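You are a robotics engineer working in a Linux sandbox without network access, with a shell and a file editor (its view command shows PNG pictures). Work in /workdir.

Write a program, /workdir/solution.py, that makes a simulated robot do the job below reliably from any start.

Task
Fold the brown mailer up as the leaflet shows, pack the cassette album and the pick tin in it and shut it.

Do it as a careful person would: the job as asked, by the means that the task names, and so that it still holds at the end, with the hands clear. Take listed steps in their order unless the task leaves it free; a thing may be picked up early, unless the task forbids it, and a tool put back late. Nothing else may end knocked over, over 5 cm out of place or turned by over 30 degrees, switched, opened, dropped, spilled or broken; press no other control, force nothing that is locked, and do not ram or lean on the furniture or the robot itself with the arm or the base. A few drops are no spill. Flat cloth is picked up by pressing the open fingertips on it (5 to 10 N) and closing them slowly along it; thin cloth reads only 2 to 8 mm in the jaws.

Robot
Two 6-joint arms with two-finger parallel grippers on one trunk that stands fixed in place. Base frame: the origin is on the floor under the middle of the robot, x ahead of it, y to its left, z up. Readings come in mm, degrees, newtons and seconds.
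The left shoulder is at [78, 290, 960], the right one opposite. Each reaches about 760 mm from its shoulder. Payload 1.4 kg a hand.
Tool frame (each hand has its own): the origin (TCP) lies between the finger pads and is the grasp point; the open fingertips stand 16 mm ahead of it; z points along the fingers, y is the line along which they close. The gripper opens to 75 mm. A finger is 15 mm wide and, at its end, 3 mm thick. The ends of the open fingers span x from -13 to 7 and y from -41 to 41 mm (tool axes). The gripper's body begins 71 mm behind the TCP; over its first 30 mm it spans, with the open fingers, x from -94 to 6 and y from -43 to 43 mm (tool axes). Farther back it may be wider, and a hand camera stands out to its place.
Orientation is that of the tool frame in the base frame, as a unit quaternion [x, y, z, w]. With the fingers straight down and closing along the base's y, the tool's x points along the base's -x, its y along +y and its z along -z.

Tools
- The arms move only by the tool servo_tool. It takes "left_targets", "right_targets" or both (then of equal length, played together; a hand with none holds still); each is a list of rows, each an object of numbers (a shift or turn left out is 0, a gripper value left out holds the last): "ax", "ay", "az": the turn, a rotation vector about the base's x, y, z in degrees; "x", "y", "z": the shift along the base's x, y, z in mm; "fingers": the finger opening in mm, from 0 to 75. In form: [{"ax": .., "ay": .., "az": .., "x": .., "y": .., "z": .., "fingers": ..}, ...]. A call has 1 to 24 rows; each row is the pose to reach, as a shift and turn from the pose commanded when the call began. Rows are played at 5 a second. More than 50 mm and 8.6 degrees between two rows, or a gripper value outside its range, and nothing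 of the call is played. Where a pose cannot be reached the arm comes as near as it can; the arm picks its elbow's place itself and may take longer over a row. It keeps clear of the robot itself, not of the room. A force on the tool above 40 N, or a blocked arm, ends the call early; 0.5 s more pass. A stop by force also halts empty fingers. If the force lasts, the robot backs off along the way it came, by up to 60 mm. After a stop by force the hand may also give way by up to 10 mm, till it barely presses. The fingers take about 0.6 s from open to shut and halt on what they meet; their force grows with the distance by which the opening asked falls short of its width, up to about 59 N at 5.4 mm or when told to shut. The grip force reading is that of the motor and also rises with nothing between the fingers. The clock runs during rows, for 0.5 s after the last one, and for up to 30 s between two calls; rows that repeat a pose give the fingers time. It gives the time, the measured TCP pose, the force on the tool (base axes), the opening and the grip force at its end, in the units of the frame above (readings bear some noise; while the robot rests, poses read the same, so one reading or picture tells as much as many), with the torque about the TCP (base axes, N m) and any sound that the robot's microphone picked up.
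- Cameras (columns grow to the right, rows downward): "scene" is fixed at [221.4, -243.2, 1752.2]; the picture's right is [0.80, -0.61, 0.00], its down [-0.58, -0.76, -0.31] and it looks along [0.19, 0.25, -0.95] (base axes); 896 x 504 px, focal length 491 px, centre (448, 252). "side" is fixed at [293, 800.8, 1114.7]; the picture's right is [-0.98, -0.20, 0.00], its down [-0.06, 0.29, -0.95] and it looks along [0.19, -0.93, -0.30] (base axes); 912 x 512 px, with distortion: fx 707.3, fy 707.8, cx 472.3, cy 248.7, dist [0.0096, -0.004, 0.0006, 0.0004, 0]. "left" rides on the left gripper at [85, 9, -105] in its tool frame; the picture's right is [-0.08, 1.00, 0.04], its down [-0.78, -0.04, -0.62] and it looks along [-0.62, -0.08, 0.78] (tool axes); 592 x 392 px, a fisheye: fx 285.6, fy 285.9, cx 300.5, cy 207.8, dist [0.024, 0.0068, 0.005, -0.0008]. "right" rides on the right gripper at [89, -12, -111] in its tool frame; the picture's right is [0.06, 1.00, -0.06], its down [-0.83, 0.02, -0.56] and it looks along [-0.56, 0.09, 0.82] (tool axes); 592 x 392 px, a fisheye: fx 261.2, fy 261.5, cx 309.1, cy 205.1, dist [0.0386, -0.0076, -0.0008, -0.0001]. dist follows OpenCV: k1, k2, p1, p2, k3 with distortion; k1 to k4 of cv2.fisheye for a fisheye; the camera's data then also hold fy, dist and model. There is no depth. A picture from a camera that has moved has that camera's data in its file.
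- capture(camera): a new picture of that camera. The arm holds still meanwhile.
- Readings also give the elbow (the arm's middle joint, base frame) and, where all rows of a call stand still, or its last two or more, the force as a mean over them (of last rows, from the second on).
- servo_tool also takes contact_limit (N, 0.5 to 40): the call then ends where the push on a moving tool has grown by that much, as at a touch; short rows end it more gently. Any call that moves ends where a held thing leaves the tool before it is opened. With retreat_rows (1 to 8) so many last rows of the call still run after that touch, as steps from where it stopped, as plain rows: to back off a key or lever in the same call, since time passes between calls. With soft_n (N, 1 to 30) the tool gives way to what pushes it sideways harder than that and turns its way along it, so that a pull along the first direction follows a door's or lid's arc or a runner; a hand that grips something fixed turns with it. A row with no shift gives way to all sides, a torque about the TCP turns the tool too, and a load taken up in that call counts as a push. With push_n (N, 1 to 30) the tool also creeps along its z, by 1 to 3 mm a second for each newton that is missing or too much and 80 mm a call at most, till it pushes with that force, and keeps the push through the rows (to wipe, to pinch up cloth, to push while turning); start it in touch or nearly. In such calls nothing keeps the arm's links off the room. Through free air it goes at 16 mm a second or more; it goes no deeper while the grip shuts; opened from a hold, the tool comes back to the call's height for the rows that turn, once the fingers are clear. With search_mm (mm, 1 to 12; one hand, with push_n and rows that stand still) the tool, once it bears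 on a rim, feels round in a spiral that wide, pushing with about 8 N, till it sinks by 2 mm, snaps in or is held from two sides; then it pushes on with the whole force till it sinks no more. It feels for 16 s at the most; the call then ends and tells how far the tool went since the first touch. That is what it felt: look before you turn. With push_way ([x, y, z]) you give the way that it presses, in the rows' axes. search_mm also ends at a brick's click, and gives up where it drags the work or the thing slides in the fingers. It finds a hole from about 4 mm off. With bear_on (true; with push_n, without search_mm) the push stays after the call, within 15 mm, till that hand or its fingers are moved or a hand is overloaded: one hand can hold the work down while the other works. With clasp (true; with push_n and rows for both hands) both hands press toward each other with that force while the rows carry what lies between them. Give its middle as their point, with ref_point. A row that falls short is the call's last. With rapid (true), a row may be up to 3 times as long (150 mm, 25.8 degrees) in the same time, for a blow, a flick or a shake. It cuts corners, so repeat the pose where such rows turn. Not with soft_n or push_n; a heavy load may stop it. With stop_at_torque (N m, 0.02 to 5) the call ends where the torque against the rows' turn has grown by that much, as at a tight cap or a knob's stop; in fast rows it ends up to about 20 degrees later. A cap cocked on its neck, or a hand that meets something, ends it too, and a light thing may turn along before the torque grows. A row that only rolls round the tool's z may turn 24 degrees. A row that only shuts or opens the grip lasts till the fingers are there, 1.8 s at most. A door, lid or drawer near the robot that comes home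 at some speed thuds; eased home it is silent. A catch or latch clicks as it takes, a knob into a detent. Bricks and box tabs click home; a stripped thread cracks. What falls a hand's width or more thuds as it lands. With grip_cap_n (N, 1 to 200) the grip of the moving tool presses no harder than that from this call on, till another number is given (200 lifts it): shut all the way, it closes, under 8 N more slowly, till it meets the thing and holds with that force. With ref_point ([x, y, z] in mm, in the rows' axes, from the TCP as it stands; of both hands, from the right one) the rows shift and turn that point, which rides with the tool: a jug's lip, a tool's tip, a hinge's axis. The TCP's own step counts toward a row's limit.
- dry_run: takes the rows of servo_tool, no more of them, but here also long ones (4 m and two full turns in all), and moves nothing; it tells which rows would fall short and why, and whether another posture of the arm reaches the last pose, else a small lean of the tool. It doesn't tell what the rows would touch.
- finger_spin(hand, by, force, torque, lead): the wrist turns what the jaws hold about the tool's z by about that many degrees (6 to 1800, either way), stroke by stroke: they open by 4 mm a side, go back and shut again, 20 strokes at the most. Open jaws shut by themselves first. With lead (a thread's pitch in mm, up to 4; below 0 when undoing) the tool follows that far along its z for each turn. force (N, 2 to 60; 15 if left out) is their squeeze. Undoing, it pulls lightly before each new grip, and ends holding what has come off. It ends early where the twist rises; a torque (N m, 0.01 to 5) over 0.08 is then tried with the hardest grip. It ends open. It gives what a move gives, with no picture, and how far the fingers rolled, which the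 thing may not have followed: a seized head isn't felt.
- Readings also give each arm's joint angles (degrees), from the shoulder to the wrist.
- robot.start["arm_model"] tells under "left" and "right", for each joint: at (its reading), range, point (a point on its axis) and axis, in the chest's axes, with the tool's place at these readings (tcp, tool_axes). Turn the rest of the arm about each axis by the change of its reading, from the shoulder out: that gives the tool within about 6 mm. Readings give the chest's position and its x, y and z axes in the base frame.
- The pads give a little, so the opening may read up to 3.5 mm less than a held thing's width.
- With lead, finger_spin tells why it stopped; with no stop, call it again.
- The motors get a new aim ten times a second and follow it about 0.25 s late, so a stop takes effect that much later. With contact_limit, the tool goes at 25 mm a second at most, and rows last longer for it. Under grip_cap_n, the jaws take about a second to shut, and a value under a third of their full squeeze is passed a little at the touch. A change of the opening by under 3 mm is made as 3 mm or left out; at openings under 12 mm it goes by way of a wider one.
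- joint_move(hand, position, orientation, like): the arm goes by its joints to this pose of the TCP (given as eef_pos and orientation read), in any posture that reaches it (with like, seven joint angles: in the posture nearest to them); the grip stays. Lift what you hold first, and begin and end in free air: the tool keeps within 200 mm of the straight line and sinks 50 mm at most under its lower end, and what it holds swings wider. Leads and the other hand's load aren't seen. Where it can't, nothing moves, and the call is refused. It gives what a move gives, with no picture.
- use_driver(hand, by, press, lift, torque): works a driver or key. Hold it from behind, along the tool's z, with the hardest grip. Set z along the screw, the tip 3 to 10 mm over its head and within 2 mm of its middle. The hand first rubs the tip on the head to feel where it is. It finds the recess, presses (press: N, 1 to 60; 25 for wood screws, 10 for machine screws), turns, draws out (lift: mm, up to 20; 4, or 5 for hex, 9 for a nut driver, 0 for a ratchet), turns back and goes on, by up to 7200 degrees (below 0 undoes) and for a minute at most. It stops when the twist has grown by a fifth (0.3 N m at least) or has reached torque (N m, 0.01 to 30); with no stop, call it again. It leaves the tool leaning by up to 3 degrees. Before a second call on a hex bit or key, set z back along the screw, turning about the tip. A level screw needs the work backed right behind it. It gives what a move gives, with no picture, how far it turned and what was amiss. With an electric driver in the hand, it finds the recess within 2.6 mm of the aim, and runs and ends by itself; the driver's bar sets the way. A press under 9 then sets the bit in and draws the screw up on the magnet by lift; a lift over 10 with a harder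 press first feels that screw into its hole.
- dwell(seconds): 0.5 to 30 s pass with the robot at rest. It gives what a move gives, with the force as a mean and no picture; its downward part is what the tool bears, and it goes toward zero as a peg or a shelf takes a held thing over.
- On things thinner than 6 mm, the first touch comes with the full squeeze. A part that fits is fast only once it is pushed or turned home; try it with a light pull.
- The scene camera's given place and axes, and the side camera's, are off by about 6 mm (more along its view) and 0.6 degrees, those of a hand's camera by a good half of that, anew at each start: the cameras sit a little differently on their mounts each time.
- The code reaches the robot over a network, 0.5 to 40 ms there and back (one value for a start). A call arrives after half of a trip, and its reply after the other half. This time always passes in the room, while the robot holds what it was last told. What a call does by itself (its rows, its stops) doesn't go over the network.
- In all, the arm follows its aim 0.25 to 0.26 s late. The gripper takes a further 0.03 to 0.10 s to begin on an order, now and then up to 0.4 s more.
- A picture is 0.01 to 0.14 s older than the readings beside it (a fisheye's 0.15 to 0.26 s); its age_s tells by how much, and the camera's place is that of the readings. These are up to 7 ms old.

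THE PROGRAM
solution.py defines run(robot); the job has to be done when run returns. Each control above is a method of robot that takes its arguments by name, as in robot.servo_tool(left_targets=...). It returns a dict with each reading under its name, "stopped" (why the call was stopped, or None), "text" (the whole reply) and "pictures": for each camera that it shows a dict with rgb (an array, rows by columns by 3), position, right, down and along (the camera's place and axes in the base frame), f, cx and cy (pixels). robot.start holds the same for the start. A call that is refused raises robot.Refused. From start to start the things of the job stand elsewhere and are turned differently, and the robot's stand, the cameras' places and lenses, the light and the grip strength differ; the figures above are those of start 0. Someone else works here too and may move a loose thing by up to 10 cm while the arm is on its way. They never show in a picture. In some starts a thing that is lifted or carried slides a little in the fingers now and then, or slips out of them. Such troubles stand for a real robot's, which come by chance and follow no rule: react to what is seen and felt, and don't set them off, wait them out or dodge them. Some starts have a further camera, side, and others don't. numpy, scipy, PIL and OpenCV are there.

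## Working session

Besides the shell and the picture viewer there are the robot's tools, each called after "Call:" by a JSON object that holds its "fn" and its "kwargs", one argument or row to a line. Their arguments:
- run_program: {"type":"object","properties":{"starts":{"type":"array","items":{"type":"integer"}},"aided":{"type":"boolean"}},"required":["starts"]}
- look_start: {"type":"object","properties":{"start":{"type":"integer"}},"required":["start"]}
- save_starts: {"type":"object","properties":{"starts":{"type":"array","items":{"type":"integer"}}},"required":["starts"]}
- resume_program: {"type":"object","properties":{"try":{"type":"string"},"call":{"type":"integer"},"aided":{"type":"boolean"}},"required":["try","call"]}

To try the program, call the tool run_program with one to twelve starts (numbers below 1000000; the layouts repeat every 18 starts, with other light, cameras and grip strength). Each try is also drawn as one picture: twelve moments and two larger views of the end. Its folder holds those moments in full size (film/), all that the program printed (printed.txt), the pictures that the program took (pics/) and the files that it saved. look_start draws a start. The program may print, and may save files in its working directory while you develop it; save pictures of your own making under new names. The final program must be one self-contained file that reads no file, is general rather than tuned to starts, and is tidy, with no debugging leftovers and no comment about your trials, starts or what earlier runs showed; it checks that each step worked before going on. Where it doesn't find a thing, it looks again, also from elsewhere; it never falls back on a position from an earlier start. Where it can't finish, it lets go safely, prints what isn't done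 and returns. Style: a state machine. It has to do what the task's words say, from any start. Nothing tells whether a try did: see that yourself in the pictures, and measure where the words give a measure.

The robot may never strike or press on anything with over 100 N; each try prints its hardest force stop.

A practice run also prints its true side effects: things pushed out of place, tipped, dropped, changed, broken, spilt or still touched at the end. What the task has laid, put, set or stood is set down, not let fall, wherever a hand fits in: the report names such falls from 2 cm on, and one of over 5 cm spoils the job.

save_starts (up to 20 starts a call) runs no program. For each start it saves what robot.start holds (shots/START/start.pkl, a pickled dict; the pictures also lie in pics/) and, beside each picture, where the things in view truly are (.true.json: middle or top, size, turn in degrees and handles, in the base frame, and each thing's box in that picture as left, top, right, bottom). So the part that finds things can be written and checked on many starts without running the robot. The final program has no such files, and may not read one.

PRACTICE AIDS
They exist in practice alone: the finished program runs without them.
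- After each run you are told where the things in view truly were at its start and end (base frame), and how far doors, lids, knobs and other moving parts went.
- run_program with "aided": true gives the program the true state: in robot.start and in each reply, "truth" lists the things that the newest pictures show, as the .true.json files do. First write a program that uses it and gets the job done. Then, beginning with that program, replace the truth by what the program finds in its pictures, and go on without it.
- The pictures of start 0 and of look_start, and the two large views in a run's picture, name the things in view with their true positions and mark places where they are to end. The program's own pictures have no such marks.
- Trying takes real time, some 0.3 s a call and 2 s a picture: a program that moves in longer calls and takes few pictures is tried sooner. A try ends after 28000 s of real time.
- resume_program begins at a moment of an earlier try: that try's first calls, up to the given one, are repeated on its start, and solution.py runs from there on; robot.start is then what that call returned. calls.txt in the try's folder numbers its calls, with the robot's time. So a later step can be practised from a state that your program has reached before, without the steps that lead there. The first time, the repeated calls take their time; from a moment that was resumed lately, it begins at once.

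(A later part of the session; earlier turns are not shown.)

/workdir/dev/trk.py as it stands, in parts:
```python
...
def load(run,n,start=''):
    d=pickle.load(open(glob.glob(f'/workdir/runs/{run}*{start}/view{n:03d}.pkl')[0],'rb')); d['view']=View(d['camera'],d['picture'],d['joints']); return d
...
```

```bash
cd /workdir && cat src/d_motion.py && cat src/b_model.py
```

```text
# ---------------------------------------------------------------- moving

TIP = np.array([2.0, 0, 15.5])      # between the fingertips, in the tool's axes
NARROW, WIDE = 3, 75                # finger openings


def pointing(ahead=0, inward=0, roll=0):
    """Axes of the left tool. It points down, leaning ahead (u) and inward (-v) by these angles. At roll 0 the
    fingers close along v with the camera in front; at roll 90 they close along u with the camera outside."""
    return rot("y", -ahead) @ rot("x", -inward) @ rot("z", -roll) @ np.diag([-1.0, 1, -1])


class Way:
    """A waypoint in the mailer's axes, written for the left hand; the right hand takes its mirror image.
    `finger` (-1, 1) puts that fingertip, not the middle, at the point; `force` is what the hand presses with."""

    def __init__(self, point, axes, opening=NARROW, finger=0, force=(0, 0, 0)):
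        self.axes, self.opening, self.force = axes, opening, np.array(force, float)
        self.contact = TIP + [0, finger * opening / 2, 0]
        self.tip = np.array(point, float) + axes @ (TIP - self.contact)

    def shifted(self, u=0, v=0, z=0):
        return Way(self.tip + [u, v, z], self.axes, self.opening)

    def pressing(self, u=0, v=0, z=0):
        return Way(self.tip, self.axes, self.opening, force=(u, v, z))


def mirror(hand):
    return np.diag([1.0, SIDE[hand], 1])


class Arms:
    """Plays waypoints on the arms, making up for their errors, their softness and their friction."""

    def __init__(self, robot, belief):
        self.robot, self.belief, self.readings = robot, belief, robot.start
        self.sent, self.aim, self.bend, self.lead, self.opening = {}, {}, {}, {}, {}
        for hand in HANDS:
            self.start_afresh(hand)

    def start_afresh(self, hand):
        self.sent[hand] = self.aim[hand] = self.joints(hand)
        self.bend[hand] = self.lead[hand] = np.zeros(6)
        self.opening[hand] = float(np.clip(self.readings[hand + "_finger_gap"], 0, WIDE))

    def joints(self, hand):
        axes = Rotation.from_quat(self.readings[hand + "_orientation"]).as_matrix()
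        return inverse(SIDE[hand], np.array(self.readings[hand + "_eef_pos"]), axes)[0]

    def mailer_axes(self, hand):
        x, y, yaw = self.belief["place"]
        return np.array([x, y, self.belief["table"]]), rot("z", yaw) @ mirror(hand)

    def from_room(self, hand, point, axes):
        origin, mailer = self.mailer_axes(hand)
        return (point - origin) @ mailer, mailer.T @ axes @ mirror(hand)

    def tip(self, hand):
        """Where the fingertips and the tool's axes are, in the mailer's axes."""
        tcp, axes = true_pose(hand, self.joints(hand), self.belief.values)
        return self.from_room(hand, tcp + axes @ TIP, axes)

    def force(self, hand):
        force = self.readings.get(hand + "_mean force", self.readings[hand + "_wrist_force"])
        return np.array(force) @ self.mailer_axes(hand)[1]

    def solve(self, hand, way):
        origin, mailer = self.mailer_axes(hand)
        tcp = origin + mailer @ (way.tip - way.axes @ TIP)
        return readings_for(hand, tcp, mailer @ way.axes @ mirror(hand), self.belief.values)

    def margin(self, hand, ways):
        return min(self.solve(hand, way)[1] for way in ways)

    def stretch(self, hand, way):
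        """The straight stretch from the present aim to a waypoint: its length, its turn, and a function along it."""
        side, first, last = SIDE[hand], self.aim[hand], self.solve(hand, way)[0]
        torques = levers(side, last, mirror(hand) @ way.contact) @ self.mailer_axes(hand)[1] @ way.force
        bends = self.bend[hand], np.degrees(torques / STIFFNESS)
        openings = self.opening[hand], way.opening
        poses = [forward(side, first + share * (last - first))[:2] for share in np.linspace(0, 1, 5)]
        swing = 4 * max(np.linalg.norm(turn_vector(a[1].T @ b[1])) for a, b in zip(poses, poses[1:]))

        def advance(share):
            axes = forward(side, first + share * (last - first))[1]
            q = inverse(side, poses[0][0] + share * (poses[-1][0] - poses[0][0]), axes)[0]
            self.lead[hand] = np.clip(self.lead[hand] + 2 * (q - self.aim[hand]), -FRICTION_LAG, FRICTION_LAG)
            self.aim[hand], self.bend[hand] = q, bends[0] + share * (bends[1] - bends[0])
            self.opening[hand] = openings[0] + share * (openings[1] - openings[0])
            return q + self.lead[hand] + self.bend[hand], self.opening[hand]

        length = max(np.linalg.norm(poses[-1][0] - poses[0][0]), 3 * np.abs(bends[1] - bends[0]).max(),
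                     abs(openings[1] - openings[0]) / 2)
        return length, swing + np.linalg.norm(bends[1] - bends[0]), advance

    def move(self, paths, step=35, hold=0):
        """Goes through each hand's waypoints, by `step` mm a row at most, then stands for `hold` rows."""
        rows = {hand: [] for hand in paths}
        for i in range(max(map(len, paths.values()))):
            stretches = {hand: self.stretch(hand, path[min(i, len(path) - 1)]) for hand, path in paths.items()}
            count = int(max(max(length / step, swing / 6.5) for length, swing, _ in stretches.values())) + 1
            for hand, (_, _, advance) in stretches.items():
                rows[hand] += [advance((k + 1) / count) for k in range(count)]
        rows = {hand: row + row[-1:] * hold for hand, row in rows.items()}
        played = 0
        while played < len(next(iter(rows.values()))):
            played += self.play({hand: row[played:played + 24] for hand, row in rows.items()})

    def settle(self, hand):
        """Takes the pose of the free, resting arm for the one that it was sent to, so that the next move makes up the rest."""
        self.aim[hand] = self.joints(hand)
        self.sent[hand] = self.aim[hand] + self.lead[hand]

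    def grip(self, hand, opening, force=200):
        self.opening[hand] = opening
        self.play({hand: [(self.sent[hand], opening)] * 3}, grip_cap_n=force)
        return self.readings[hand + "_finger_gap"]

    def play(self, rows, **options):
        """Plays rows of joint angles and openings in one call. Gives how many of them were played."""
        targets = {}
        for hand in rows:
            start, start_axes = forward(SIDE[hand], self.sent[hand])[:2]
            targets[hand + "_targets"] = []
            for q, opening in rows[hand]:
                tcp, axes = forward(SIDE[hand], q)[:2]
                numbers = [*(tcp - start), *turn_vector(axes @ start_axes.T), np.clip(opening, 0, WIDE)]
                targets[hand + "_targets"].append(dict(zip(("x", "y", "z", "ax", "ay", "az", "fingers"), map(float, numbers))))
        try:
            self.readings = self.robot.servo_tool(**targets, **options)
            trouble = self.readings["stopped"]
        except self.robot.Refused as refusal:
            trouble = str(refusal)
        for hand in rows:
            self.sent[hand] = self.joints(hand) if trouble else rows[hand][-1][0]
        if not trouble:
            return len(rows[hand])
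        if "left the tool" in trouble:
            return int(re.search(r"row (\d+)", trouble + " row 24")[1])
        for hand in rows:
            self.start_afresh(hand)
        raise Failed(f"a move was stopped: {trouble}")


# ---------------------------------------------------------------- the mailer
# Its own axes: u from the front wall toward the lid, v to the left, z up from the table.

CARD = 3.0
RIM = 6.6
CUT, CREASE, SLOT = range(3)


class Panel:
    """A panel of the flat blank. Its outline begins and ends on its crease."""

    def __init__(self, parent, outline, bare=()):
        self.parent = parent
        self.outline = np.array(outline, float)
        self.bare = bare
        along = unit(self.outline[-1] - self.outline[0])
        away = self.outline.mean(0) - self.outline[0]
        self.out = np.append(unit(away - along * (away @ along)), 0)
        self.axis = np.cross(self.out, UP)
        self.pivot = np.append((self.outline[0] + self.outline[-1]) / 2, CARD / 2)


def cut_blank(size):
    """The panels of a blank with this half length, half width and wall height."""
    a, b, h = size
    ear, top, wing = a - 3.3, b + h - 1, a - 11
    ear_end, lid_end, rim, end = ear + 0.92 * b, top + 2 * b - 5, a + h + RIM, a + 2 * h + 2.5
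    flap = 0.83 * h
    tuck = [(lid_end, wing - 2), (lid_end + 0.6 * flap, wing - 2), (lid_end + 0.88 * flap, wing - 7.5),
            (lid_end + flap, wing - 20)]
    panels = {
        "base": Panel(None, [(-b, a), (b, a), (b, -a), (-b, -a)], (0, 1, 2)),
        "front": Panel("base", [(-b, ear), (-top, ear), (-top, 12), (-top, -12), (-top, -ear), (-b, -ear)], (0, 2, 4)),
        "back": Panel("base", [(b, ear), (top, ear), (top, -ear), (b, -ear)], (0, 1, 2)),
        "lid": Panel("back", [(top, wing), (lid_end, wing), (lid_end, -wing), (top, -wing)], (0, 1, 2)),
        "tuck": Panel("lid", tuck + [(u, -v) for u, v in tuck[::-1]]),
    }
    ear_shape = np.array([(b + 3, ear), (b + 3, ear_end - 4), (b + 7, ear_end), (b + 0.68 * h, ear_end),
                          (top - 3.5, ear + 0.55 * b), (top - 2, ear)])
    wing_shape = np.array([(top + 3, wing), (top + 0.1 * h, wing + 0.26 * flap), (top + 0.25 * h, wing + 0.54 * flap),
                           (top + 0.49 * h, wing + 0.79 * flap), (top + 0.83 * h, wing + flap),
                           (lid_end - 0.45 * h, wing + flap), (lid_end - 0.14 * h, wing)])
    outer_shape = np.array([(-b - 1.5, a), (-b - 1.5, a + h), (b + 1.5, a + h), (b + 1.5, a)])
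    rim_shape = np.array([(2.5 - b, a + h), (2.5 - b, rim), (b - 2.5, rim), (b - 2.5, a + h)])
    inner_shape = np.array([(2.5 - b, rim), (5 - b, end), (12 - 0.52 * b, end), (0.52 * b - 12, end),
                            (b - 5, end), (b - 2.5, rim)])
    for hand, s in SIDE.items():
        panels[hand + " front ear"] = Panel("front", ear_shape * [-1, s])
        panels[hand + " back ear"] = Panel("back", ear_shape * [1, s])
        panels[hand + " wing"] = Panel("lid", wing_shape * [1, s])
        panels[hand + " outer"] = Panel("base", outer_shape * [1, s], (1,))
        panels[hand + " rim"] = Panel(hand + " outer", rim_shape * [1, s], (0, 1, 2))
        panels[hand + " inner"] = Panel(hand + " rim", inner_shape * [1, s], (1, 3))
    return panels


USUAL_SIZE = np.array([96.0, 59.0, 57.5])
USUAL_BLANK = cut_blank(USUAL_SIZE)
FOLDS = list(USUAL_BLANK)[1:]


def place_panels(values):
    """The panels, and for each the turn and shift that take it from the flat blank into the room."""
    panels = cut_blank(values["size"])
    places = {"base": (rot("z", values["place"][2]), np.append(values["place"][:2], values["table"]))}
    for name in FOLDS:
        panel = panels[name]
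        axes, origin = places[panel.parent]
        folded = axes @ turn(panel.axis * values[name])
        places[name] = (folded, origin + (axes - folded) @ panel.pivot)
    return panels, places


def mailer_lines(values):
    """Points along cuts, creases and slots: place, outward way, face normal, kind and panel."""
    panels, places = place_panels(values)
    a, b, _ = values["size"]
    points, outward, normals, kinds, owners = [], [], [], [], []
    for number, (name, panel) in enumerate(panels.items()):
        corners, usual = panel.outline, USUAL_BLANK[name].outline
        lines = [(corners[i], corners[i + 1], CUT, np.hypot(*(usual[i] - usual[i + 1])) // 7)
                 for i in range(len(corners) - 1) if i not in panel.bare]
        if panel.parent:
            lines.append((corners[-1], corners[0], CREASE, np.hypot(*(usual[0] - usual[-1])) // 10))
        else:
            lines += [(np.array([u - 9, v]), np.array([u + 9, v]), SLOT, 4)
                      for u in (-0.52 * b, 0.52 * b) for v in (RIM - a, a - RIM)]
        axes, origin = places[name]
        for start, end, kind, count in lines:
            count = int(count)
            way = end - start
            out = np.array([way[1], -way[0]]) / np.hypot(*way)
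            out *= np.sign(out @ (start - corners.mean(0)))
            flat = start + np.outer((np.arange(count) + 0.5) / max(count, 1), way)
            points.append(origin + flat @ axes[:, :2].T + axes[:, 2] * CARD / 2)
            outward += [axes[:, :2] @ out] * count
            normals += [axes[:, 2]] * count
            kinds += [kind] * count
            owners += [number] * count
    return np.vstack(points), np.array(outward), np.array(normals), np.array(kinds), np.array(owners)


def hidden_by_mailer(values, eye, points):
    """Which points have a panel between them and the eye."""
    panels, places = place_panels(values)
    hidden = np.zeros(len(points), bool)
    for name, panel in panels.items():
        axes, origin = places[name]
        start, way = (points - origin) @ axes, unit(eye - points) @ axes
        depth = CARD / 2 - start[:, 2]
        distance = depth / (way[:, 2] + 1e-9)
        hit = (start + way * distance[:, None])[:, None, :2] - panel.outline
        sides = unit(np.roll(panel.outline, -1, 0) - panel.outline)
        inside = hit[..., 0] * sides[:, 1] - hit[..., 1] * sides[:, 0]
        hidden |= (distance > 0) & (np.abs(depth) > 1) & ((inside.min(1) > -1) | (inside.max(1) < 1))
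    return hidden
```

```bash
cd /workdir && cat dev/build.sh dev/last.sh && ls dev && cat dev/harness.py 2>/dev/null; cat dev/clr.py; cat dev/ed.py
```

```text
#!/bin/bash
# usage: build.sh 'python statements on j' [run call]   |   build.sh final
cd /workdir
cat src/[a-z]_*.py > solution.py
[ "$1" = final ] && exit
python3 - "$@" >> solution.py <<'P'
import sys,glob,base64,zlib
print(open('dev/harness.py').read())
print('def experiment(j):\n    '+sys.argv[1].replace('\n','\n    '))
if len(sys.argv)>2:
    d=glob.glob(f'runs/{sys.argv[2]}*')[0]; n=int(sys.argv[3])
    print('RESUME=',(n,base64.b64encode(zlib.compress(open(f'{d}/cp{n:03d}.pkl','rb').read()))))
else: print('RESUME=None')
P
python3 -m py_compile solution.py
#!/bin/bash
cd /workdir; d=$(ls -d runs/* | tail -1); echo $d; cut -c1-${1:-200} $d/log.txt; ls $d/pics 2>/dev/null | grep png | sed 's/.png//' | tr '\n' ' '
armarm.pkl
build.sh
clr.py
e1.py
e2.py
e3.py
ed.py
fitk.py
fitkin.py
harness.py
last.sh
lib0.py
mk.sh
mont.py
rect.py
t1.py
t2.py
t3.py
t4.py
t5.py
t6.py
t7.py
t8.py
t9.py
trk.py
vis0.py


# ---- dev harness
import pickle, json, base64, zlib, copy
np.set_printoptions(precision=1,suppress=True,linewidth=200)
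_LOG=open('log.txt','w')
def log(*a): print(*a,file=_LOG,flush=True)
_AB={'front wall':'F','back wall':'B','lid':'L','tuck flap':'T'}
def _ab(n):
    n=n.replace('brown mailer ',''); return _AB.get(n) or ''.join(w[0] for w in n.split())
def _v(a): return '('+' '.join(f'{x:.1f}' for x in a)+')'
def _i(a): return '('+' '.join(str(round(x)) for x in a)+')'
class Spy:
    def __init__(s,robot,n): s.r=robot; s.n=n; s.start=robot.start; s.Refused=robot.Refused; s.seen={}; s.T={}; s.note(robot.start); s.pics=[]
    def note(s,r):
        for t in r.get('truth',[]): s.T[_ab(t['name'])]=t
    def news(s):
        o=[]
        for k,t in s.T.items():
            x=(f"{t['now']:.0f}" if abs(t['now'])>0.5 else "0") if 'now' in t else (f"{[int(c) for c in t['centre']]}{t['yaw']:.0f}/{t['tilt']}".replace(' ','') if 'tilt' in t else '0')
            if s.seen.get(k,'0')!=x: o.append(f'{k}={x}')
            s.seen[k]=x
        return ' '.join(o)
    def __getattr__(s,name):
        def f(**k):
            s.n+=1; r=getattr(s.r,name)(**k); s.note(r)
            ex={a:b for a,b in r.items() if not a.startswith(('left','right','chest')) and a not in('text','t','truth','pictures','stops so far') and b}
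            if ex: log('   !!',s.n,str(ex)[:300])
            if 'short' in r.get('text','') or 'near' in r.get('text',''): log('   ??',s.n,[l for l in r['text'].split('\n') if 'short' in l or 'near' in l][:1])
            return r
        return f
QUIET=[]
_move=Arms.move
def _m(s,paths,*a,**k):
    import sys
    try: _move(s,paths,*a,**k)
    finally:
        o=f"{s.robot.n} {sys._getframe(1).f_code.co_name} "
        for h in paths:
            p=s.tip(h)[0]; m=s.margin(h,paths[h]); o+=f"{h[0]}{_i(p)} g{s.readings[h+'_finger_gap']:.0f} e{_i(p-paths[h][-1].tip)} F{_i(s.force(h))} "+(f'M{m:.0f} ' if m<3 else '')
        if not QUIET: log(o,s.robot.news())
        checkpoint()
Arms.move=_m
_take=Job.take
def _t(s,camera):
    v=_take(s,camera); r=s.robot
    pickle.dump(dict(camera=camera,picture=v.lens,joints=v.joints,values=s.belief.values,cov=s.belief.cov,truth=r.T,arms={h:(s.arms.joints(h),s.arms.readings[h+'_finger_gap']) for h in HANDS}),open(f'view{r.n:03d}.pkl','wb')); return v
Job.take=_t
_look=Job.look; _OLD={}
def _l(s,*a,**k):
    import sys
    r=_look(s,*a,**k); B=s.belief
    log(s.robot.n,'LOOK',a,_v(B['place']),' '.join(f"{_ab(n)}={B[n]:.0f}"+(f"~{B.spread(n)[0]:.0f}" if B.spread(n)[0]>2 else '') for n in FOLDS if abs(B[n]-_OLD.get(n,0))>2 or B.spread(n)[0]>3),r if np.isscalar(r) else '','|',s.robot.news()); _OLD.update({n:B[n] for n in FOLDS}); checkpoint(); return r
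Job.look=_l
_TR={'front':'F','back':'B','lid':'L','tuck':'T',**{f'{h} {n}':h[0]+k for h in HANDS for n,k in(('front ear','fe'),('back ear','be'),('wing','lw'),('outer','ow'),('rim','wt'),('inner','iw'))}}
def _aided(s,cameras,folds=None,*a,**k):
    B=s.belief; views=[s.take(c) for c in cameras]; T=s.robot.T; m=T['bm']; p=np.array([*m['centre'][:2],m['yaw']+90])
    if not hasattr(s,'gauge'): s.gauge=(B['place']-p)*[1,1,0]
    if (np.abs(B['place']-p-s.gauge)>[1.5,1.5,0.8]).any(): B.set('place',p+s.gauge,[1,1,0.4])
    else: B.doubt('place',[.5,.5,.2])
    for n in FOLDS: B.set(n,T[_TR[n]]['now'],0.5)
    for v in views:
        if v.camera in HANDS: B.set(v.name,np.zeros(6),PLAY)
    c=[len(x) for x in B.refine(views,(4,2,2))] if views else 0
    for v in views: B.drop(v.name)
    log(s.robot.n,'AID',_v(B['place']-p-s.gauge),c,s.robot.news()); checkpoint()
_check=Job.check; Job.check=_aided
def checkpoint():
    j=_JOB; st=({k:v for k,v in j.__dict__.items() if k not in('robot','arms','belief')},{k:v for k,v in j.arms.__dict__.items() if k not in('robot','belief','readings')},(j.belief.values,j.belief.cov),j.robot.T)
    pickle.dump(st,open(f'cp{j.robot.n:03d}.pkl','wb'))
def snap(*cams):
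    for c in cams: _JOB.take(c)
    log(_JOB.robot.n,'snap',cams,_JOB.robot.news()); checkpoint()
def need(k,lo,hi=999):
    x=_JOB.robot.T[k]['now']
    if not lo<=x<=hi: raise Failed(f'{k}={x}')
def run(robot):
    global _JOB
    j=_JOB=Job(Spy(robot,RESUME[0] if RESUME else 0))
    if RESUME:
        a,b,c,T=pickle.loads(zlib.decompress(base64.b64decode(RESUME[1]))); j.__dict__.update(a); j.arms.__dict__.update(b); j.belief.values,j.belief.cov=c; j.robot.T={**T,**j.robot.T}
    try: experiment(j)
    except Exception:
        import traceback; log(' | '.join(l.strip()[:150] for l in traceback.format_exc().split('\n')[-9:] if not l.startswith('    '))); snap('side' if 'side' in robot.start['pictures'] else 'scene')
    j.robot.seen={}; log('END',j.robot.news())
"""offline clearance tool: from dev.clr import *"""
import glob,json,pickle,copy,sys
exec(''.join(open(f).read() for f in sorted(glob.glob('/workdir/src/[a-z]_*.py'))))
np.set_printoptions(precision=1,suppress=True,linewidth=200)
class Fake:
    class Refused(Exception): pass
    start=pickle.load(open('/workdir/shots/0/start.pkl','rb'))
def job(place=(375,0,0),size=(96,59,57.5),table=740):
    j=Job(Fake()); B=j.belief; B.set('place',place,0); B.set('size',size,0); B.set('table',table,0)
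    for h in HANDS: B.values[h+' joints'][:]=0
    return j
def truth(n):
    T={}
    for f in glob.glob(f'/workdir/shots/{n}/pics/*.true.json'):
        for t in json.load(open(f))['things']: T[t['name'].replace('brown mailer ','')]=t
    return T
_C={}
def cloud(op):
    op=round(op)
    if op in _C: return _C[op]
    P=[];S=[]
    for s in (0,4,8,13,19,26,34,43,52,61,70,78):
        w=np.interp(s,[0,10,50,65,78],[4,13,45,62,94]); t=np.interp(s,[0,50,80],[3,18,18])
        for x in np.linspace(-w,6.5,2+int(w/10)):
            for y in(-op/2-t,-op/2,op/2,op/2+t): P.append((x,y,15.5-s)); S.append(s)
    for x in np.linspace(-94,10,10):
        for y in np.linspace(-45,45,9):
            for z in(-70,-85,-101):
                if z==-70 or abs(y)>44 or x in(-94,10): P.append((x,y,z)); S.append(100)
    for z in np.arange(-200,-100,14):
        for t in range(0,360,30): P.append((-44+31*cos(t),31*sin(t),z)); S.append(150)
    for x in(75,102):
        for y in(-22,0,22):
            for z in(-95,-125): P.append((x,y,z)); S.append(200)
    for x in range(-10,101,12): P.append((x,0,-135)); S.append(200)
    _C[op]=np.array(P,float),np.array(S); return _C[op]
def pts(way):
    P,S=cloud(way.opening); return way.tip+(P-TIP)@way.axes.T,S
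AB={'F':'front','B':'back','L':'lid','T':'tuck',**{''.join(w[0] for w in n.split()):n for n in FOLDS if ' ' in n}}
def state(j,**k):
    v={n:0.0 for n in FOLDS}; v.update({AB[a]:b for a,b in k.items()}); v.update(place=np.zeros(3),table=0,size=j.belief['size']); return place_panels(v)
def dist(P,st):
    out={'table':P[:,2]}
    for n,p in st[0].items():
        A,o=st[1][n]; q=(P-o)@A; sides=unit(np.roll(p.outline,-1,0)-p.outline); d=q[:,None,:2]-p.outline
        c=d[...,0]*sides[:,1]-d[...,1]*sides[:,0]; m=p.outline.mean(0)-p.outline[0]
        c=c*-np.sign(m[0]*sides[0,1]-m[1]*sides[0,0]); e=c.max(1); z=np.abs(q[:,2]-1.5)-1.5
        out[n]=np.hypot(np.maximum(e,0),np.maximum(z,0))
    return out
def clear(way,st,skip=10):
    """(clearance, panel, part); near the tip less room is asked for. Left-hand frame."""
    P,S=pts(way); k=S>skip; D=dist(P[k],st); best=(99,'',0)
    for n,d in D.items():
        d=d*np.maximum(1,45/S[k]); i=d.argmin()
        if d[i]<best[0]: best=(round(d[i]),n,int(S[k][i]))
    return best
def apart(wl,wr):
    from scipy.spatial import cKDTree
    return round(cKDTree(pts(wl)[0]).query(pts(wr)[0]*[1,-1,1])[0].min())
def low(way,v0=195):
    P=pts(way)[0]; P=P[P[:,1]>v0]; return round(P[:,2].min()) if len(P) else 999
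def xrange_(j,ways,hand='left',y=0,yaw=0,m=2):
    p=j.belief.values['place'].copy(); ok=[]
    for x in range(280,501,10):
        j.belief.values['place'][:]=(x,y,yaw)
        if j.arms.margin(hand,ways)>=m: ok.append(x)
    j.belief.values['place'][:]=p; return (ok[0],ok[-1]) if ok else None
def record(j,f):
    """ways that f() would play: {hand:[ways]}"""
    R={h:[] for h in HANDS}
    def move(paths,*a,**k):
        for h,p in paths.items(): R[h]+=p
    j.arms.move=move; j.arms.settle=lambda h:None; j.arms.grip=lambda h,o:2.0; j.check=lambda *a,**k:None
    j.travel=lambda h,w,z:R[h].append(w); j.here=lambda h:R[h][-1]
    f(); return R
def ball(way,hand='left'): return (way.tip+way.axes@(np.array([-64,0,-39])-TIP))*[1,SIDE[hand],1]
def gapq(ql,qr,ol=3,orr=3):
    from scipy.spatial.distance import cdist
    C=[]
    for s,q,o in((1,ql,ol),(-1,qr,orr)):
        t,A,J,_=forward(s,q); P,S=cloud(o); P=t+P[S!=150]@A.T; w=t+A@[-44,0,-120]
        X=np.array([w,(w+J[4])/2,J[4],(J[4]+J[3])/2,J[3],J[3]*.8+J[2]*.2,J[3]*.6+J[2]*.4])
        C.append((np.vstack([P,X]),np.r_[np.zeros(len(P)),[48,48,50,52,55,50,45]]))
    return round((cdist(C[0][0],C[1][0])-C[0][1][:,None]-C[1][1]).min())
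def cmdq(j,hand,way):
    q=j.arms.solve(hand,way)[0]; return q+np.degrees(levers(SIDE[hand],q,mirror(hand)@way.contact)@j.arms.mailer_axes(hand)[1]@way.force/STIFFNESS)
def gap(j,wl,wr): return gapq(cmdq(j,'left',wl),cmdq(j,'right',wr),wl.opening,wr.opening)
AB.update(rlw='right wing',llw='left wing',low='left outer',row='right outer',lwt='left rim',rwt='right rim',liw='left inner',riw='right inner')
def wrist(j,w,st):
    'clearance of the fat wrist to the mailer (left hand)'
    o,M=j.arms.mailer_axes('left'); J=(forward(1,j.arms.solve('left',w)[0])[2][3:5]-o)@M; X=np.vstack([J,J.mean(0),w.tip+w.axes@[-46,0,-135]])
    return round(min(d.min() for d in dist(X,st).values())-50)
gapq0=gapq
def armballs(s,q):
    t,A,J,sp=forward(s,q); w=t+A@[-44,0,-110]
    X=np.array([w,(w+J[4])/2,J[4],J[4]+40*sp[4],J[4]+78*sp[4],(J[4]+J[3])/2+35*sp[4],J[3],J[3]*.8+J[2]*.2,J[3]*.6+J[2]*.4])
    return X,np.array([32,32,34,36,38,36,42,40,40])
def gapq(ql,qr,ol=3,orr=3):
    from scipy.spatial.distance import cdist
    C=[]
    for s,q,o in((1,ql,ol),(-1,qr,orr)):
        t,A,J,_=forward(s,q); P,S=cloud(o); P=t+P[S!=150]@A.T; X,r=armballs(s,q)
        C.append((np.vstack([P,X]),np.r_[np.zeros(len(P)),r]))
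    return round((cdist(C[0][0],C[1][0])-C[0][1][:,None]-C[1][1]).min())
def wrist(j,w,st):
    o,M=j.arms.mailer_axes('left'); X,r=armballs(1,j.arms.solve('left',w)[0])
    return round(min((d-r).min() for d in dist((X-o)@M,st).values()))
def resumed(run,n):
    j=Job(Fake()); a,b,c,T=pickle.load(open(glob.glob(f'/workdir/runs/{run}*')[0]+f'/cp{n:03d}.pkl','rb')); j.__dict__.update(a); j.arms.__dict__.update(b); j.belief.values,j.belief.cov=c; j.T=T; return j
import re
def sub(name,new,f='/workdir/src/e_job.py'):
    """replace (or delete, or append) a method"""
    s=open(f).read()
    m=re.search(r'    def '+name+r'\(.*?(?=\n    def |\n    # ---|\n\n[A-Za-z#]|\Z)',s,re.S)
    if not m: s=s.rstrip('\n')+'\n\n'+new.strip('\n')+'\n'
    elif new: s=s[:m.start()]+new.strip('\n')+'\n'+s[m.end():]
    else: s=s[:m.start()]+s[m.end()+1:]
    open(f,'w').write(s)
def rep(a,b,f='/workdir/src/e_job.py'):
    s=open(f).read(); assert s.count(a)==1,(s.count(a),a); open(f,'w').write(s.replace(a,b))
```

```bash
cd /workdir && cat src/a_geometry.py && cat src/c_vision.py
```

```text
import re

import cv2
import numpy as np
from scipy.spatial.transform import Rotation

HANDS = ("left", "right")
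SIDE = {"left": 1, "right": -1}
HAND = {1: "left", -1: "right"}
UP = np.array([0.0, 0.0, 1.0])


class Failed(Exception):
    """A step did not have the effect that it should have."""


# ---------------------------------------------------------------- geometry

def sin(degrees):
    return np.sin(np.radians(degrees))


def cos(degrees):
    return np.cos(np.radians(degrees))


def atan(y, x):
    return np.degrees(np.arctan2(y, x))


def unit(v):
    v = np.asarray(v, float)
    return v / (np.linalg.norm(v, axis=-1, keepdims=True) + 1e-12)


def rot(axis, degrees):
    c, s = cos(degrees), sin(degrees)
    if axis == "x":
        return np.array([[1, 0, 0], [0, c, -s], [0, s, c]])
    if axis == "y":
        return np.array([[c, 0, s], [0, 1, 0], [-s, 0, c]])
    return np.array([[c, -s, 0], [s, c, 0], [0, 0, 1]])


def turn(vector):
    """The matrix of a rotation vector in degrees."""
    return Rotation.from_rotvec(np.radians(vector)).as_matrix()


def turn_vector(matrix):
    return np.degrees(Rotation.from_matrix(matrix).as_rotvec())


def frame(z, x):
    """Axes with the given z, and an x as near as can be to the given one."""
    z = unit(z)
    x = unit(np.asarray(x, float) - z * np.dot(x, z))
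    return np.column_stack([x, np.cross(z, x), z])


# ---------------------------------------------------------------- the arms

JOINT_RANGE = np.array([[-148, 173], [-88, 118], [2, 175], [-88, 88], [2, 178], [-118, 118]])
STIFFNESS = np.array([330, 350, 330, 17, 16, 10.0])             # N m per radian
FRICTION_LAG = np.array([0.15, 0.27, 0.27, 0.42, 0.45, 0.45])   # degrees
WORK_MIDDLE = np.array([380.0, 0, 780])
WRIST_TO_TCP = np.array([44, 0, 166.9])
UPPER_ARM, FOREARM, WRIST_LINK, ELBOW_BEND = 264.0, 252.24, 73.9, 13.76


def forward(side, q):
    """TCP, tool axes, and each joint's point and axis."""
    point, axes = np.array([60.0, side * 300, 960]), np.eye(3)
    chain = (("z", -side, 0, (20, 0, 0)), ("y", 1, 0, (0, 0, UPPER_ARM)), ("y", 1, 0, (-60, 0, 245)),
             ("y", 1, 0, (0, 0, WRIST_LINK)), ("x", -side, 90, (0, 0, 0)), ("z", -side, 0, WRIST_TO_TCP))
    points, spins = [], []
    for angle, (axis, sign, zero, link) in zip(q, chain):
        points.append(point)
        spins.append(sign * axes[:, "xyz".index(axis)])
        axes = axes @ rot(axis, sign * (angle - zero))
        point = point + axes @ link
    return point, axes, np.array(points), np.array(spins)


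def inverse(side, tcp, axes):
    """Joint angles for a tool pose, and how far the nearest limit is."""
    wrist = tcp - axes @ WRIST_TO_TCP - [60, side * 300, 960]
    yaw = atan(wrist[1], wrist[0])
    rest = rot("z", -yaw) @ axes
    pitch = atan(rest[0, 2], rest[2, 2]) % 360
    rest = rot("y", -pitch) @ rest
    swing = atan(-rest[1, 2], rest[2, 2])
    rest = rot("x", -swing) @ rest
    out = np.hypot(wrist[0], wrist[1]) - 20 - WRIST_LINK * sin(pitch)
    up = wrist[2] - WRIST_LINK * cos(pitch)
    span = np.hypot(out, up)
    elbow = np.degrees(np.arccos(np.clip(
        (span ** 2 - UPPER_ARM ** 2 - FOREARM ** 2) / (2 * UPPER_ARM * FOREARM), -1, 1)))
    shoulder = atan(out, up) - atan(FOREARM * sin(elbow), UPPER_ARM + FOREARM * cos(elbow))
    q = np.array([-side * yaw, shoulder, elbow + ELBOW_BEND, pitch - shoulder - elbow - ELBOW_BEND,
                  90 - side * swing, -side * atan(rest[1, 0], rest[0, 0])])
    return q, min(np.min(q - JOINT_RANGE[:, 0]), np.min(JOINT_RANGE[:, 1] - q), UPPER_ARM + FOREARM - span)


def levers(side, q, at):
    """How a point of the tool moves with each joint, in metres per radian."""
    tcp, axes, points, spins = forward(side, q)
    return np.cross(spins, tcp + axes @ at - points) / 1000


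def beam_clearance(side, q):
    """How far camera, hand and wrist are from the beam that carries the arms."""
    tcp, axes, points, _ = forward(side, q)
    balls = np.array([tcp + axes @ [95, 0, -123], tcp + axes @ [-64, 0, -39], points[3], points[4]])
    beyond = np.maximum([balls[:, 0] - 135, np.abs(balls[:, 2] - 823) - 24], 0)
    return np.min(np.hypot(*beyond) - [42, 104, 82, 62])


def joint_error(hand, q, values):
    """By how much the joints differ from their readings: an offset, and sag under the arm's weight."""
    error = values[hand + " joints"]
    return error[:6] - 5 * error[6:12] * levers(SIDE[hand], q, (0, 0, -100))[:, 2]


def true_pose(hand, readings, values):
    """Where the tool truly is at these joint readings."""
    shift, lean = values[hand + " joints"][12:15], turn(values[hand + " joints"][15:])
    tcp, axes = forward(SIDE[hand], readings + joint_error(hand, readings, values))[:2]
    return WORK_MIDDLE + shift + lean @ (tcp - WORK_MIDDLE), lean @ axes


def readings_for(hand, tcp, axes, values):
    """The joint readings at which the tool truly has this pose, and how far the nearest limit is."""
    shift, lean = values[hand + " joints"][12:15], turn(values[hand + " joints"][15:])
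    q, margin = inverse(SIDE[hand], WORK_MIDDLE + (tcp - WORK_MIDDLE - shift) @ lean, lean.T @ axes)
    return q - joint_error(hand, q, values), min(margin, beam_clearance(SIDE[hand], q) / 2)


# ---------------------------------------------------------------- pictures

DIRECTIONS = 8
FINGER_APEX = np.array([5.6, 1.6, 14.3])


def sample(image, pixels):
    pixels = np.asarray(pixels, np.float32)
    return cv2.remap(image, pixels[..., 0], pixels[..., 1], cv2.INTER_LINEAR, borderValue=0)


class View:
    """One picture with its lens. `joints` is given for a camera that rides on a hand."""

    def __init__(self, camera, picture, joints=None):
        self.camera, self.lens, self.joints = camera, picture, joints
        self.name = f"view {id(self)}"
        self.eye = np.array(picture["position"], float)
        self.axes = frame(picture["along"], picture["right"])
        if joints is not None:
            tcp, axes = forward(SIDE[camera], joints)[:2]
            self.eye, self.axes = (self.eye - tcp) @ axes, axes.T @ self.axes
        rgb = cv2.GaussianBlur(picture["rgb"].astype(np.float32), (0, 0), 0.7)
        self.colour = np.log(rgb + 6) @ np.float32([[0.4, 2, 0], [0.45, -2, -1.5], [0.15, 0, 1.5]])
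        self.colour[..., 1:] = cv2.GaussianBlur(self.colour[..., 1:], (0, 0), 1.0)
        light = cv2.morphologyEx(rgb.max(2), cv2.MORPH_CLOSE, np.ones((9, 9)))
        self.lit = cv2.erode((light > 0.35 * np.percentile(light, 75)).astype(np.float32), np.ones((5, 5)))

    def pose(self, values):
        """Where the camera truly is."""
        mount = values[self.camera + " camera"]
        eye, axes = self.eye + self.axes @ mount[:3], self.axes @ turn(mount[3:])
        if self.joints is None:
            return eye, axes
        tcp, tool = true_pose(self.camera, self.joints + values.get(self.name, 0), values)
        return tcp + tool @ eye, tool @ axes

    def project(self, pose, points):
        x, y, z = np.moveaxis((points - pose[0]) @ pose[1], -1, 0)
        lens, k = self.lens, self.lens.get("dist")
        if lens.get("model") == "fisheye":
            radius = np.hypot(x, y) + 1e-9
            angle = np.arctan2(radius, z)
            scale = angle * np.polyval([k[3], k[2], k[1], k[0], 1], np.minimum(angle, 1.5) ** 2) / radius
            x, y = x * scale, y * scale
        else:
            x, y = x / np.maximum(z, 1), y / np.maximum(z, 1)
            if k is not None:
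                r = np.minimum(x * x + y * y, 2)
                scale = np.polyval([k[4], k[1], k[0], 1], r)
                x, y = (x * scale + 2 * k[2] * x * y + k[3] * (r + 2 * x * x),
                        y * scale + 2 * k[3] * x * y + k[2] * (r + 2 * y * y))
        return np.stack([lens["f"] * x + lens["cx"], lens.get("fy", lens["f"]) * y + lens["cy"]], -1)

    def edge_maps(self, radius):
        """For each direction: how much more edge there is within the radius than round about."""
        gx, gy = (cv2.Sobel(self.colour, cv2.CV_32F, i, 1 - i, scale=1 / 8) for i in (1, 0))
        slopes = [np.linalg.norm(gx * cos(a) + gy * sin(a), axis=2) for a in np.arange(DIRECTIONS) * 180 / DIRECTIONS]
        disc = cv2.getStructuringElement(cv2.MORPH_ELLIPSE, (2 * radius + 1,) * 2)
        maps = []
        for i, along in enumerate(slopes):
            edge = np.maximum(slopes[i - DIRECTIONS // 2] - 1.5 * along - 0.006, 0).astype(np.float32)
            edge = cv2.GaussianBlur(cv2.dilate(edge / (edge + 0.03) * self.lit, disc), (0, 0), 0.5 + radius / 2)
            edge -= cv2.blur(edge, (31 + 4 * radius,) * 2) * self.lit
            edge[[0, -1]] = edge[:, [0, -1]] = 0
            maps.append(edge)
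        return np.array(maps)

    def edge_scores(self, maps, pose, points, tangents):
        pixels = self.project(pose, points)
        way = self.project(pose, points + tangents) - pixels
        direction = np.rint(np.arctan2(way[..., 1], way[..., 0]) * DIRECTIONS / np.pi).astype(int) % DIRECTIONS
        column, row = np.moveaxis(np.clip(np.rint(pixels), 0, np.array(maps.shape[:0:-1]) - 1).astype(int), -1, 0)
        return maps[direction, row, column]

    def match(self, values, lines, reach):
        """Finds the mailer's lines within reach of where they should be: numbers, pixels, normals."""
        pose = self.pose(values)
        points, outward, normals, kinds, _ = lines
        pixels = self.project(pose, points)
        along = unit(self.project(pose, points + np.cross(normals, outward)) - pixels)
        across = along[:, ::-1] * [1, -1]
        scale = ((self.project(pose, points + outward) - pixels) * across).sum(1)
        across *= np.sign(scale)[:, None]
        half = np.abs(((self.project(pose, points + normals * CARD / 2) - pixels) * across).sum(1))
        dark = (kinds != CUT) | ((((pose[0] - points) * outward).sum(1) > 0) & (half > 0.3))
        half = np.where(kinds == CUT, half, 2 * np.abs(scale))[:, None]
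        steps = np.arange(-reach - 1, reach + 1.5, 0.5)

        def read(image, offset):
            spots = pixels[:, None] + (steps + offset)[..., None] * across[:, None]
            return np.mean([sample(image, spots + k * along[:, None]) for k in (-3, -1, 1, 3)], 0)

        inside, outside = read(self.colour, -half - 1.5), read(self.colour, half + 1.5)
        middle = (read(self.colour, -half / 2) + read(self.colour, half / 2))[..., 0] / 2
        ridge = np.minimum(inside, outside)[..., 0] * 0.6 + (inside + outside)[..., 0] * 0.2 - middle
        step = np.linalg.norm(read(self.colour, half + 1) - read(self.colour, half - 1), axis=2) - 0.03
        strength = np.where(dark[:, None], ridge, step)
        liking = np.maximum(strength, 0) * np.exp(-0.7 * (steps / reach) ** 2)
        peaks = (strength[:, 1:-1] >= strength[:, :-2]) & (strength[:, 1:-1] > strength[:, 2:])
        i, k = np.arange(len(points)), (liking[:, 1:-1] * peaks).argmax(1) + 1
        before, best, after = strength[i, k - 1], strength[i, k], strength[i, k + 1]
        offset = steps[k] + 0.25 * (before - after) / (before - 2 * best + after - 1e-9)
        good = peaks[i, k - 1] & (best > 0.025) & (read(self.lit, 0 * half)[i, k] > 0.99)
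        good &= ~hidden_by_mailer(values, pose[0], points)
        if good.any():
            tint = inside[i, k, 1:]
            good &= np.linalg.norm(tint - np.median(tint[good], 0), axis=1) < 0.3
        return i[good], (pixels + across * offset[:, None])[good], across[good]

    def fingertips(self, opening):
        """The pixels of the two fingertips, which stand dark against the card."""
        light = cv2.resize(self.colour[..., 0], None, fx=4, fy=4, interpolation=cv2.INTER_CUBIC)
        found = []
        for s in (-1, 1):
            apex = FINGER_APEX * [1, s, 1] + [0, s * opening / 2, 0]
            pixel, root = self.project((self.eye, self.axes), np.array([apex, apex - [5, 0, 15]]))
            left, top = (4 * pixel - 100).astype(int)
            patch = light[top:top + 240, left:left + 200]
            dark = patch < np.log(np.exp(np.percentile(patch, [4, 60])).mean())
            _, labels, stats, _ = cv2.connectedComponentsWithStats(dark.astype(np.uint8))
            spots = (np.argwhere(labels == 1 + stats[1:, 4].argmax())[:, ::-1] + [left, top] - 1.5) / 4
            height = spots @ unit(pixel - root)
            found.append(spots[height > height.max() - 1.5].mean(0))
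        return np.array(found)


class Belief:
    """What is known of the arms, the cameras and the mailer: named values with their covariance."""

    def __init__(self):
        self.values, self.cov = {}, np.zeros((0, 0))
        self.random = np.random.default_rng(0)
        self.set("place", [375, 0, 0], [70, 100, 20])
        self.set("table", 740, 12)
        self.set("size", USUAL_SIZE, [5, 4, 3])
        for name in FOLDS:
            self.set(name, 0, 0)
        for camera in ("scene", "side"):
            self.set(camera + " camera", np.zeros(6), [6, 6, 12, 0.6, 0.6, 0.6])
        for hand in HANDS:
            self.set(hand + " camera", np.zeros(6), [4, 4, 6, 0.4, 0.4, 0.4])
            self.set(hand + " joints", [0] * 6 + [0, 0.25, 0, 0.6, 1, 0.4] + [0] * 6,
                     [0.8, 0.8, 0.8, 2.5, 2.5, 3] + [0, 0.2, 0.3, 0.5, 0.5, 0.5] + [10, 6, 5, 0.4, 0.5, 0])

    def __getitem__(self, name):
        value = self.values[name]
        return value[0] if len(value) == 1 else value

    def slots(self, *names):
        owners = np.array([name for name, value in self.values.items() for _ in value])
        return np.concatenate([np.flatnonzero(owners == name) for name in names])

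    def drop(self, name):
        if name in self.values:
            slots = self.slots(name)
            self.cov = np.delete(np.delete(self.cov, slots, 0), slots, 1)
            del self.values[name]

    def set(self, name, value, spread):
        self.drop(name)
        self.values[name] = np.array(value, float, ndmin=1)
        self.cov = np.pad(self.cov, (0, len(self.values[name])))
        self.doubt(name, spread)

    def doubt(self, name, spread):
        slots = self.slots(name)
        self.cov[slots, slots] += np.square(spread)

    def spread(self, name):
        return np.sqrt(np.diag(self.cov)[self.slots(name)])

    def moved(self, change):
        ends = np.cumsum([len(value) for value in self.values.values()])
        return {name: value + change[end - len(value):end] for (name, value), end in zip(self.values.items(), ends)}

    def slopes(self, function, names):
        """A function's value, and its derivatives by those of the named values that are in doubt."""
        value = function(self.values)
        slopes = np.zeros(value.shape + (len(self.cov),))
        for slot in self.slots(*names):
            if self.cov[slot, slot] > 0:
                slopes[..., slot] = (function(self.moved(0.01 * (np.arange(len(self.cov)) == slot))) - value) / 0.01
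        return value, slopes

    def seen_from(self, view, points, slopes):
        """Points of the room and their derivatives, in a camera's axes."""
        names = [name for name in (view.camera + " camera", view.camera + " joints", view.name) if name in self.values]
        pose, pose_slopes = self.slopes(lambda values: np.vstack(view.pose(values)), names)
        return ((points - pose[0]) @ pose[1:],
                pose[1:].T @ (slopes - pose_slopes[0]) + np.tensordot(points - pose[0], pose_slopes[1:], 1))

    def weigh(self, slopes, misses, noise, done):
        """The change that best explains the misses, outliers apart, and the covariance after it."""
        change = np.zeros(len(self.cov))
        for _ in range(5):
            weighted = slopes.T / (4 * (noise ** 2 + (misses - slopes @ change) ** 2))
            cov = np.linalg.solve(np.eye(len(change)) + self.cov @ (weighted @ slopes), self.cov)
            change = cov @ (weighted @ (misses + slopes @ done)) - done
        return change, (cov + cov.T) / 2

    def learn_fingertips(self, view, opening):
        def pixels(values):
            mount = values[view.camera + " camera"]
            tips = np.array([FINGER_APEX * [1, s, 1] + [0, s * opening / 2, 0] for s in (-1, 1)])
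            return view.project((view.eye + view.axes @ mount[:3], view.axes @ turn(mount[3:])), tips).ravel()

        expected, slopes = self.slopes(pixels, [view.camera + " camera"])
        misses = view.fingertips(opening).ravel() - expected
        if np.abs(misses[:2] - misses[2:]).max() < 14:
            gain = self.cov @ slopes.T @ np.linalg.inv(slopes @ self.cov @ slopes.T + np.eye(4))
            self.values, self.cov = self.moved(gain @ misses), self.cov - gain @ slopes @ self.cov

    def search(self, view, radii, count=2500):
        """Tries many states drawn from the belief, ever more closely, and takes the one that fits the edges best."""
        level = (np.zeros(3), np.eye(3))
        strengths, ways = np.linalg.eigh(self.cov)
        root = ways * np.sqrt(np.maximum(strengths, 0))
        points, outward, normals, kinds, _ = mailer_lines(self.values)
        eye, axes = view.pose(self.values)
        use = (kinds != CREASE) & ~hidden_by_mailer(self.values, eye, points)
        points, slopes = self.seen_from(view, *self.slopes(lambda v: mailer_lines(v)[0][use], SHAPE))
        tangents = np.cross(normals, outward)[use] @ axes
        slopes = slopes @ root
        angular = np.cross(slopes, (points / (points ** 2).sum(1)[:, None])[..., None], axis=1) * view.lens["f"]
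        _, sizes, modes = np.linalg.svd(angular.reshape(-1, len(root)) / np.sqrt(len(points)), full_matrices=False)
        sizes, modes = sizes[:12], modes[:12]
        slopes = (slopes @ modes.T).astype(np.float32)
        draws = self.random.normal(size=(count, 12)) * 1.2 * np.minimum(1, sizes / radii[0])
        for radius in radii:
            maps = view.edge_maps(radius)
            for _ in range(2):
                draws[-1] = 0
                scores = view.edge_scores(maps, level, points + np.tensordot(draws, slopes, (1, 2)), tangents).sum(1)
                order = np.argsort(0.15 * (draws ** 2).sum(1) - scores)
                best = draws[order[:40]]
                jitter = self.random.normal(size=(960, 12)) * np.minimum(0.4, 0.5 * radius / (sizes + 1e-9))
                draws = np.vstack([best, np.repeat(best, 24, 0) + jitter])
        change = root @ modes.T @ best[0]
        self.values = self.moved(change)
        return change

    def refine(self, views, reaches, done=0):
        """Fits all values to the lines in the views. Gives the numbers of the points that agree, view by view."""
        done = done + np.zeros(len(self.cov))
        level = (np.zeros(3), np.eye(3))
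        for reach in reaches:
            lines = mailer_lines(self.values)
            points, point_slopes = self.slopes(lambda values: mailer_lines(values)[0], SHAPE)
            slopes, misses, agreeing = [], [], []
            for view in views:
                numbers, pixels, across = view.match(self.values, lines, reach)
                seen, seen_slopes = self.seen_from(view, points[numbers], point_slopes[numbers])
                expected = view.project(level, seen)
                lens = ((view.project(level, seen[:, None] + 0.01 * np.eye(3)) - expected[:, None]) * across[:, None]).sum(2)
                slopes.append(np.einsum("ij,ijk->ik", lens / 0.01, seen_slopes))
                misses.append(((pixels - expected) * across).sum(1))
                agreeing.append(numbers[np.abs(misses[-1]) < 1.2])
            change, cov = self.weigh(np.vstack(slopes), np.concatenate(misses), max(0.6, reach / 5), done)
            self.values, done = self.moved(change), done + change
        self.cov = cov
        return agreeing

    def fit(self, views):
        """Takes in the views one by one. Gives how many points of the mailer agree with them."""
        count = 0
        for view in views:
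            if view.camera in HANDS:
                self.set(view.name, np.zeros(6), PLAY)
            count += len(self.refine([view], (6, 3, 2), self.search(view, (8, 4, 2)))[0])
            self.drop(view.name)
        return count

    def scan(self, views, names, angles):
        """How many points of the panels beyond these creases agree with the views, at each of these angles."""
        counts = []
        for angle in angles:
            values = {**self.values, **{name: np.array([angle]) for name in names}}
            lines = mailer_lines(values)
            moving = np.abs(lines[0] - mailer_lines({**values, names[0]: np.array([angle + 10])})[0]).max(1) > 0.5
            counts.append(sum(moving[view.match(values, lines, 2)[0]].sum() for view in views))
        return np.array(counts)


SHAPE = ["place", "table", "size"] + FOLDS
PLAY = [0.12, 0.12, 0.15, 0.25, 0.25, 0.25]
```

```bash
cd /workdir && ls runs/069_start0 | head -80; ls runs/069_start0/pics; tail -5 runs/069_start0/log.txt; python3 -c "
import pickle,json
a,b,c,T=pickle.load(open('runs/069_start0/cp187.pkl','rb'))
for k in ('bm','ca','pt','L','T','rlw'): print(k,json.dumps(T[k]))
print(T.keys())
"
```

```text
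calls.txt
cp138.pkl
cp139.pkl
cp140.pkl
cp141.pkl
cp143.pkl
cp145.pkl
cp147.pkl
cp148.pkl
cp149.pkl
cp151.pkl
cp152.pkl
cp153.pkl
cp154.pkl
cp155.pkl
cp157.pkl
cp158.pkl
cp159.pkl
cp160.pkl
cp161.pkl
cp163.pkl
cp164.pkl
cp165.pkl
cp166.pkl
cp167.pkl
cp168.pkl
cp169.pkl
cp170.pkl
cp171.pkl
cp172.pkl
cp173.pkl
cp174.pkl
cp175.pkl
cp177.pkl
cp179.pkl
cp181.pkl
cp182.pkl
cp183.pkl
cp185.pkl
cp187.pkl
film
film.png
log.txt
pics
printed.txt
solution.py
view148.pkl
view153.pkl
view165.pkl
view170.pkl
view182.pkl
view186.pkl
view187.pkl
179_side.json
179_side.png
190_right.json
190_right.png
196_left.json
196_left.png
209_left.json
209_left.png
215_left.json
215_left.png
228_left.json
228_left.png
232_right.json
232_right.png
233_scene.json
233_scene.png
182 AID (-0.3 -0.2 -0.0) [56] B=89
183 let_go r(-57 42 32) g2 e(0 -3 2) F(0 2 1)  bm=[411,-31,739]-84/0
185 let_go r(-55 74 77) g32 e(1 -1 1) F(0 0 -1)  
187 AID (-0.2 -1.0 0.2) [98, 37] 
END bm=[411,-31,739]-84/0 ca=[509,304,771]-88/0 pt=[470,-324,746]140/0 lfe=90 low=90 lwt=80 F=89 liw=99 lbe=90 B=89 rfe=90 row=90 L=-1 rwt=80 riw=99 rbe=90 rlw=10
bm {"name": "brown mailer", "centre": [411.0, -31.0, 739.0], "size": [196.0, 113.0, 3.0], "yaw": -84.0, "tilt": 0, "foot_top_z": [737.0, 740.0]}
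ca {"name": "cassette album", "centre": [509.0, 304.0, 771.0], "size": [118.0, 17.0, 68.0], "yaw": -88.0, "tilt": 0, "foot_top_z": [737.0, 805.0]}
pt {"name": "pick tin", "centre": [470.0, -324.0, 746.0], "size": [62.0, 41.0, 17.0], "yaw": 140.0, "tilt": 0, "foot_top_z": [737.0, 754.0]}
L {"name": "brown mailer lid", "centre": [470.0, -24.0, 852.0], "moves": "turns", "axis": [0.11, -0.99, 0.0], "pivot": [468.0, -24.0, 797.0], "now": -1.2, "shut_open": [90.0, 0.0]}
T {"name": "brown mailer tuck flap", "centre": [525.0, -31.0, 918.0], "handles": [[532.0, -31.0, 935.0]], "moves": "turns", "axis": [0.05, -1.0, 0.0], "pivot": [515.0, -32.0, 894.0], "now": 0.0, "shut_open": [90.0, 0.0]}
rlw {"name": "brown mailer right lid wing", "centre": [478.0, -132.0, 853.0], "handles": [[477.0, -152.0, 865.0]], "moves": "turns", "axis": [-0.03, 0.0, -1.0], "pivot": [479.0, -111.0, 851.0], "now": 10.0, "shut_open": [90.0, 0.0]}
dict_keys(['bm', 'ca', 'i', 'pt', 'lfe', 'low', 'lwt', 'F', 'liw', 'lbe', 'B', 'rfe', 'row', 'llw', 'L', 'rwt', 'riw', 'rbe', 'rlw', 'T'])
```

```bash
cd /workdir && python3 dev/mont.py 069 2 420 232_right 233_scene:300,100,700,400 2>&1 | tail -2; cat dev/mont.py
```

```text
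import sys,glob,cv2,numpy as np
# mont.py run cols height names...
d=glob.glob(f'/workdir/runs/{sys.argv[1]}*')[0]; cols=int(sys.argv[2]); H=int(sys.argv[3]); ims=[]
for n in sys.argv[4:]:
    crop=None
    if ':' in n: n,c=n.split(':'); crop=list(map(int,c.split(',')))
    for f in sorted(glob.glob(f'{d}/{n}.png') or glob.glob(f'{d}/pics/{n}.png')):
        im=cv2.imread(f)
        if crop: im=im[crop[1]:crop[3],crop[0]:crop[2]]
        im=cv2.resize(im,(int(im.shape[1]*H/im.shape[0]),H),interpolation=cv2.INTER_AREA if H<im.shape[0] else cv2.INTER_CUBIC)
        im=(255*(im/255.)**0.75).astype(np.uint8)
        cv2.putText(im,f.split('/')[-1][:-4],(4,16),0,0.5,(0,255,255),1); ims.append(im)
rows=[np.hstack(ims[i:i+cols]) for i in range(0,len(ims),cols)]; W=max(r.shape[1] for r in rows)
cv2.imwrite('/workdir/v/a.png',np.vstack([np.pad(r,((0,0),(0,W-r.shape[1]),(0,0))) for r in rows]))
```

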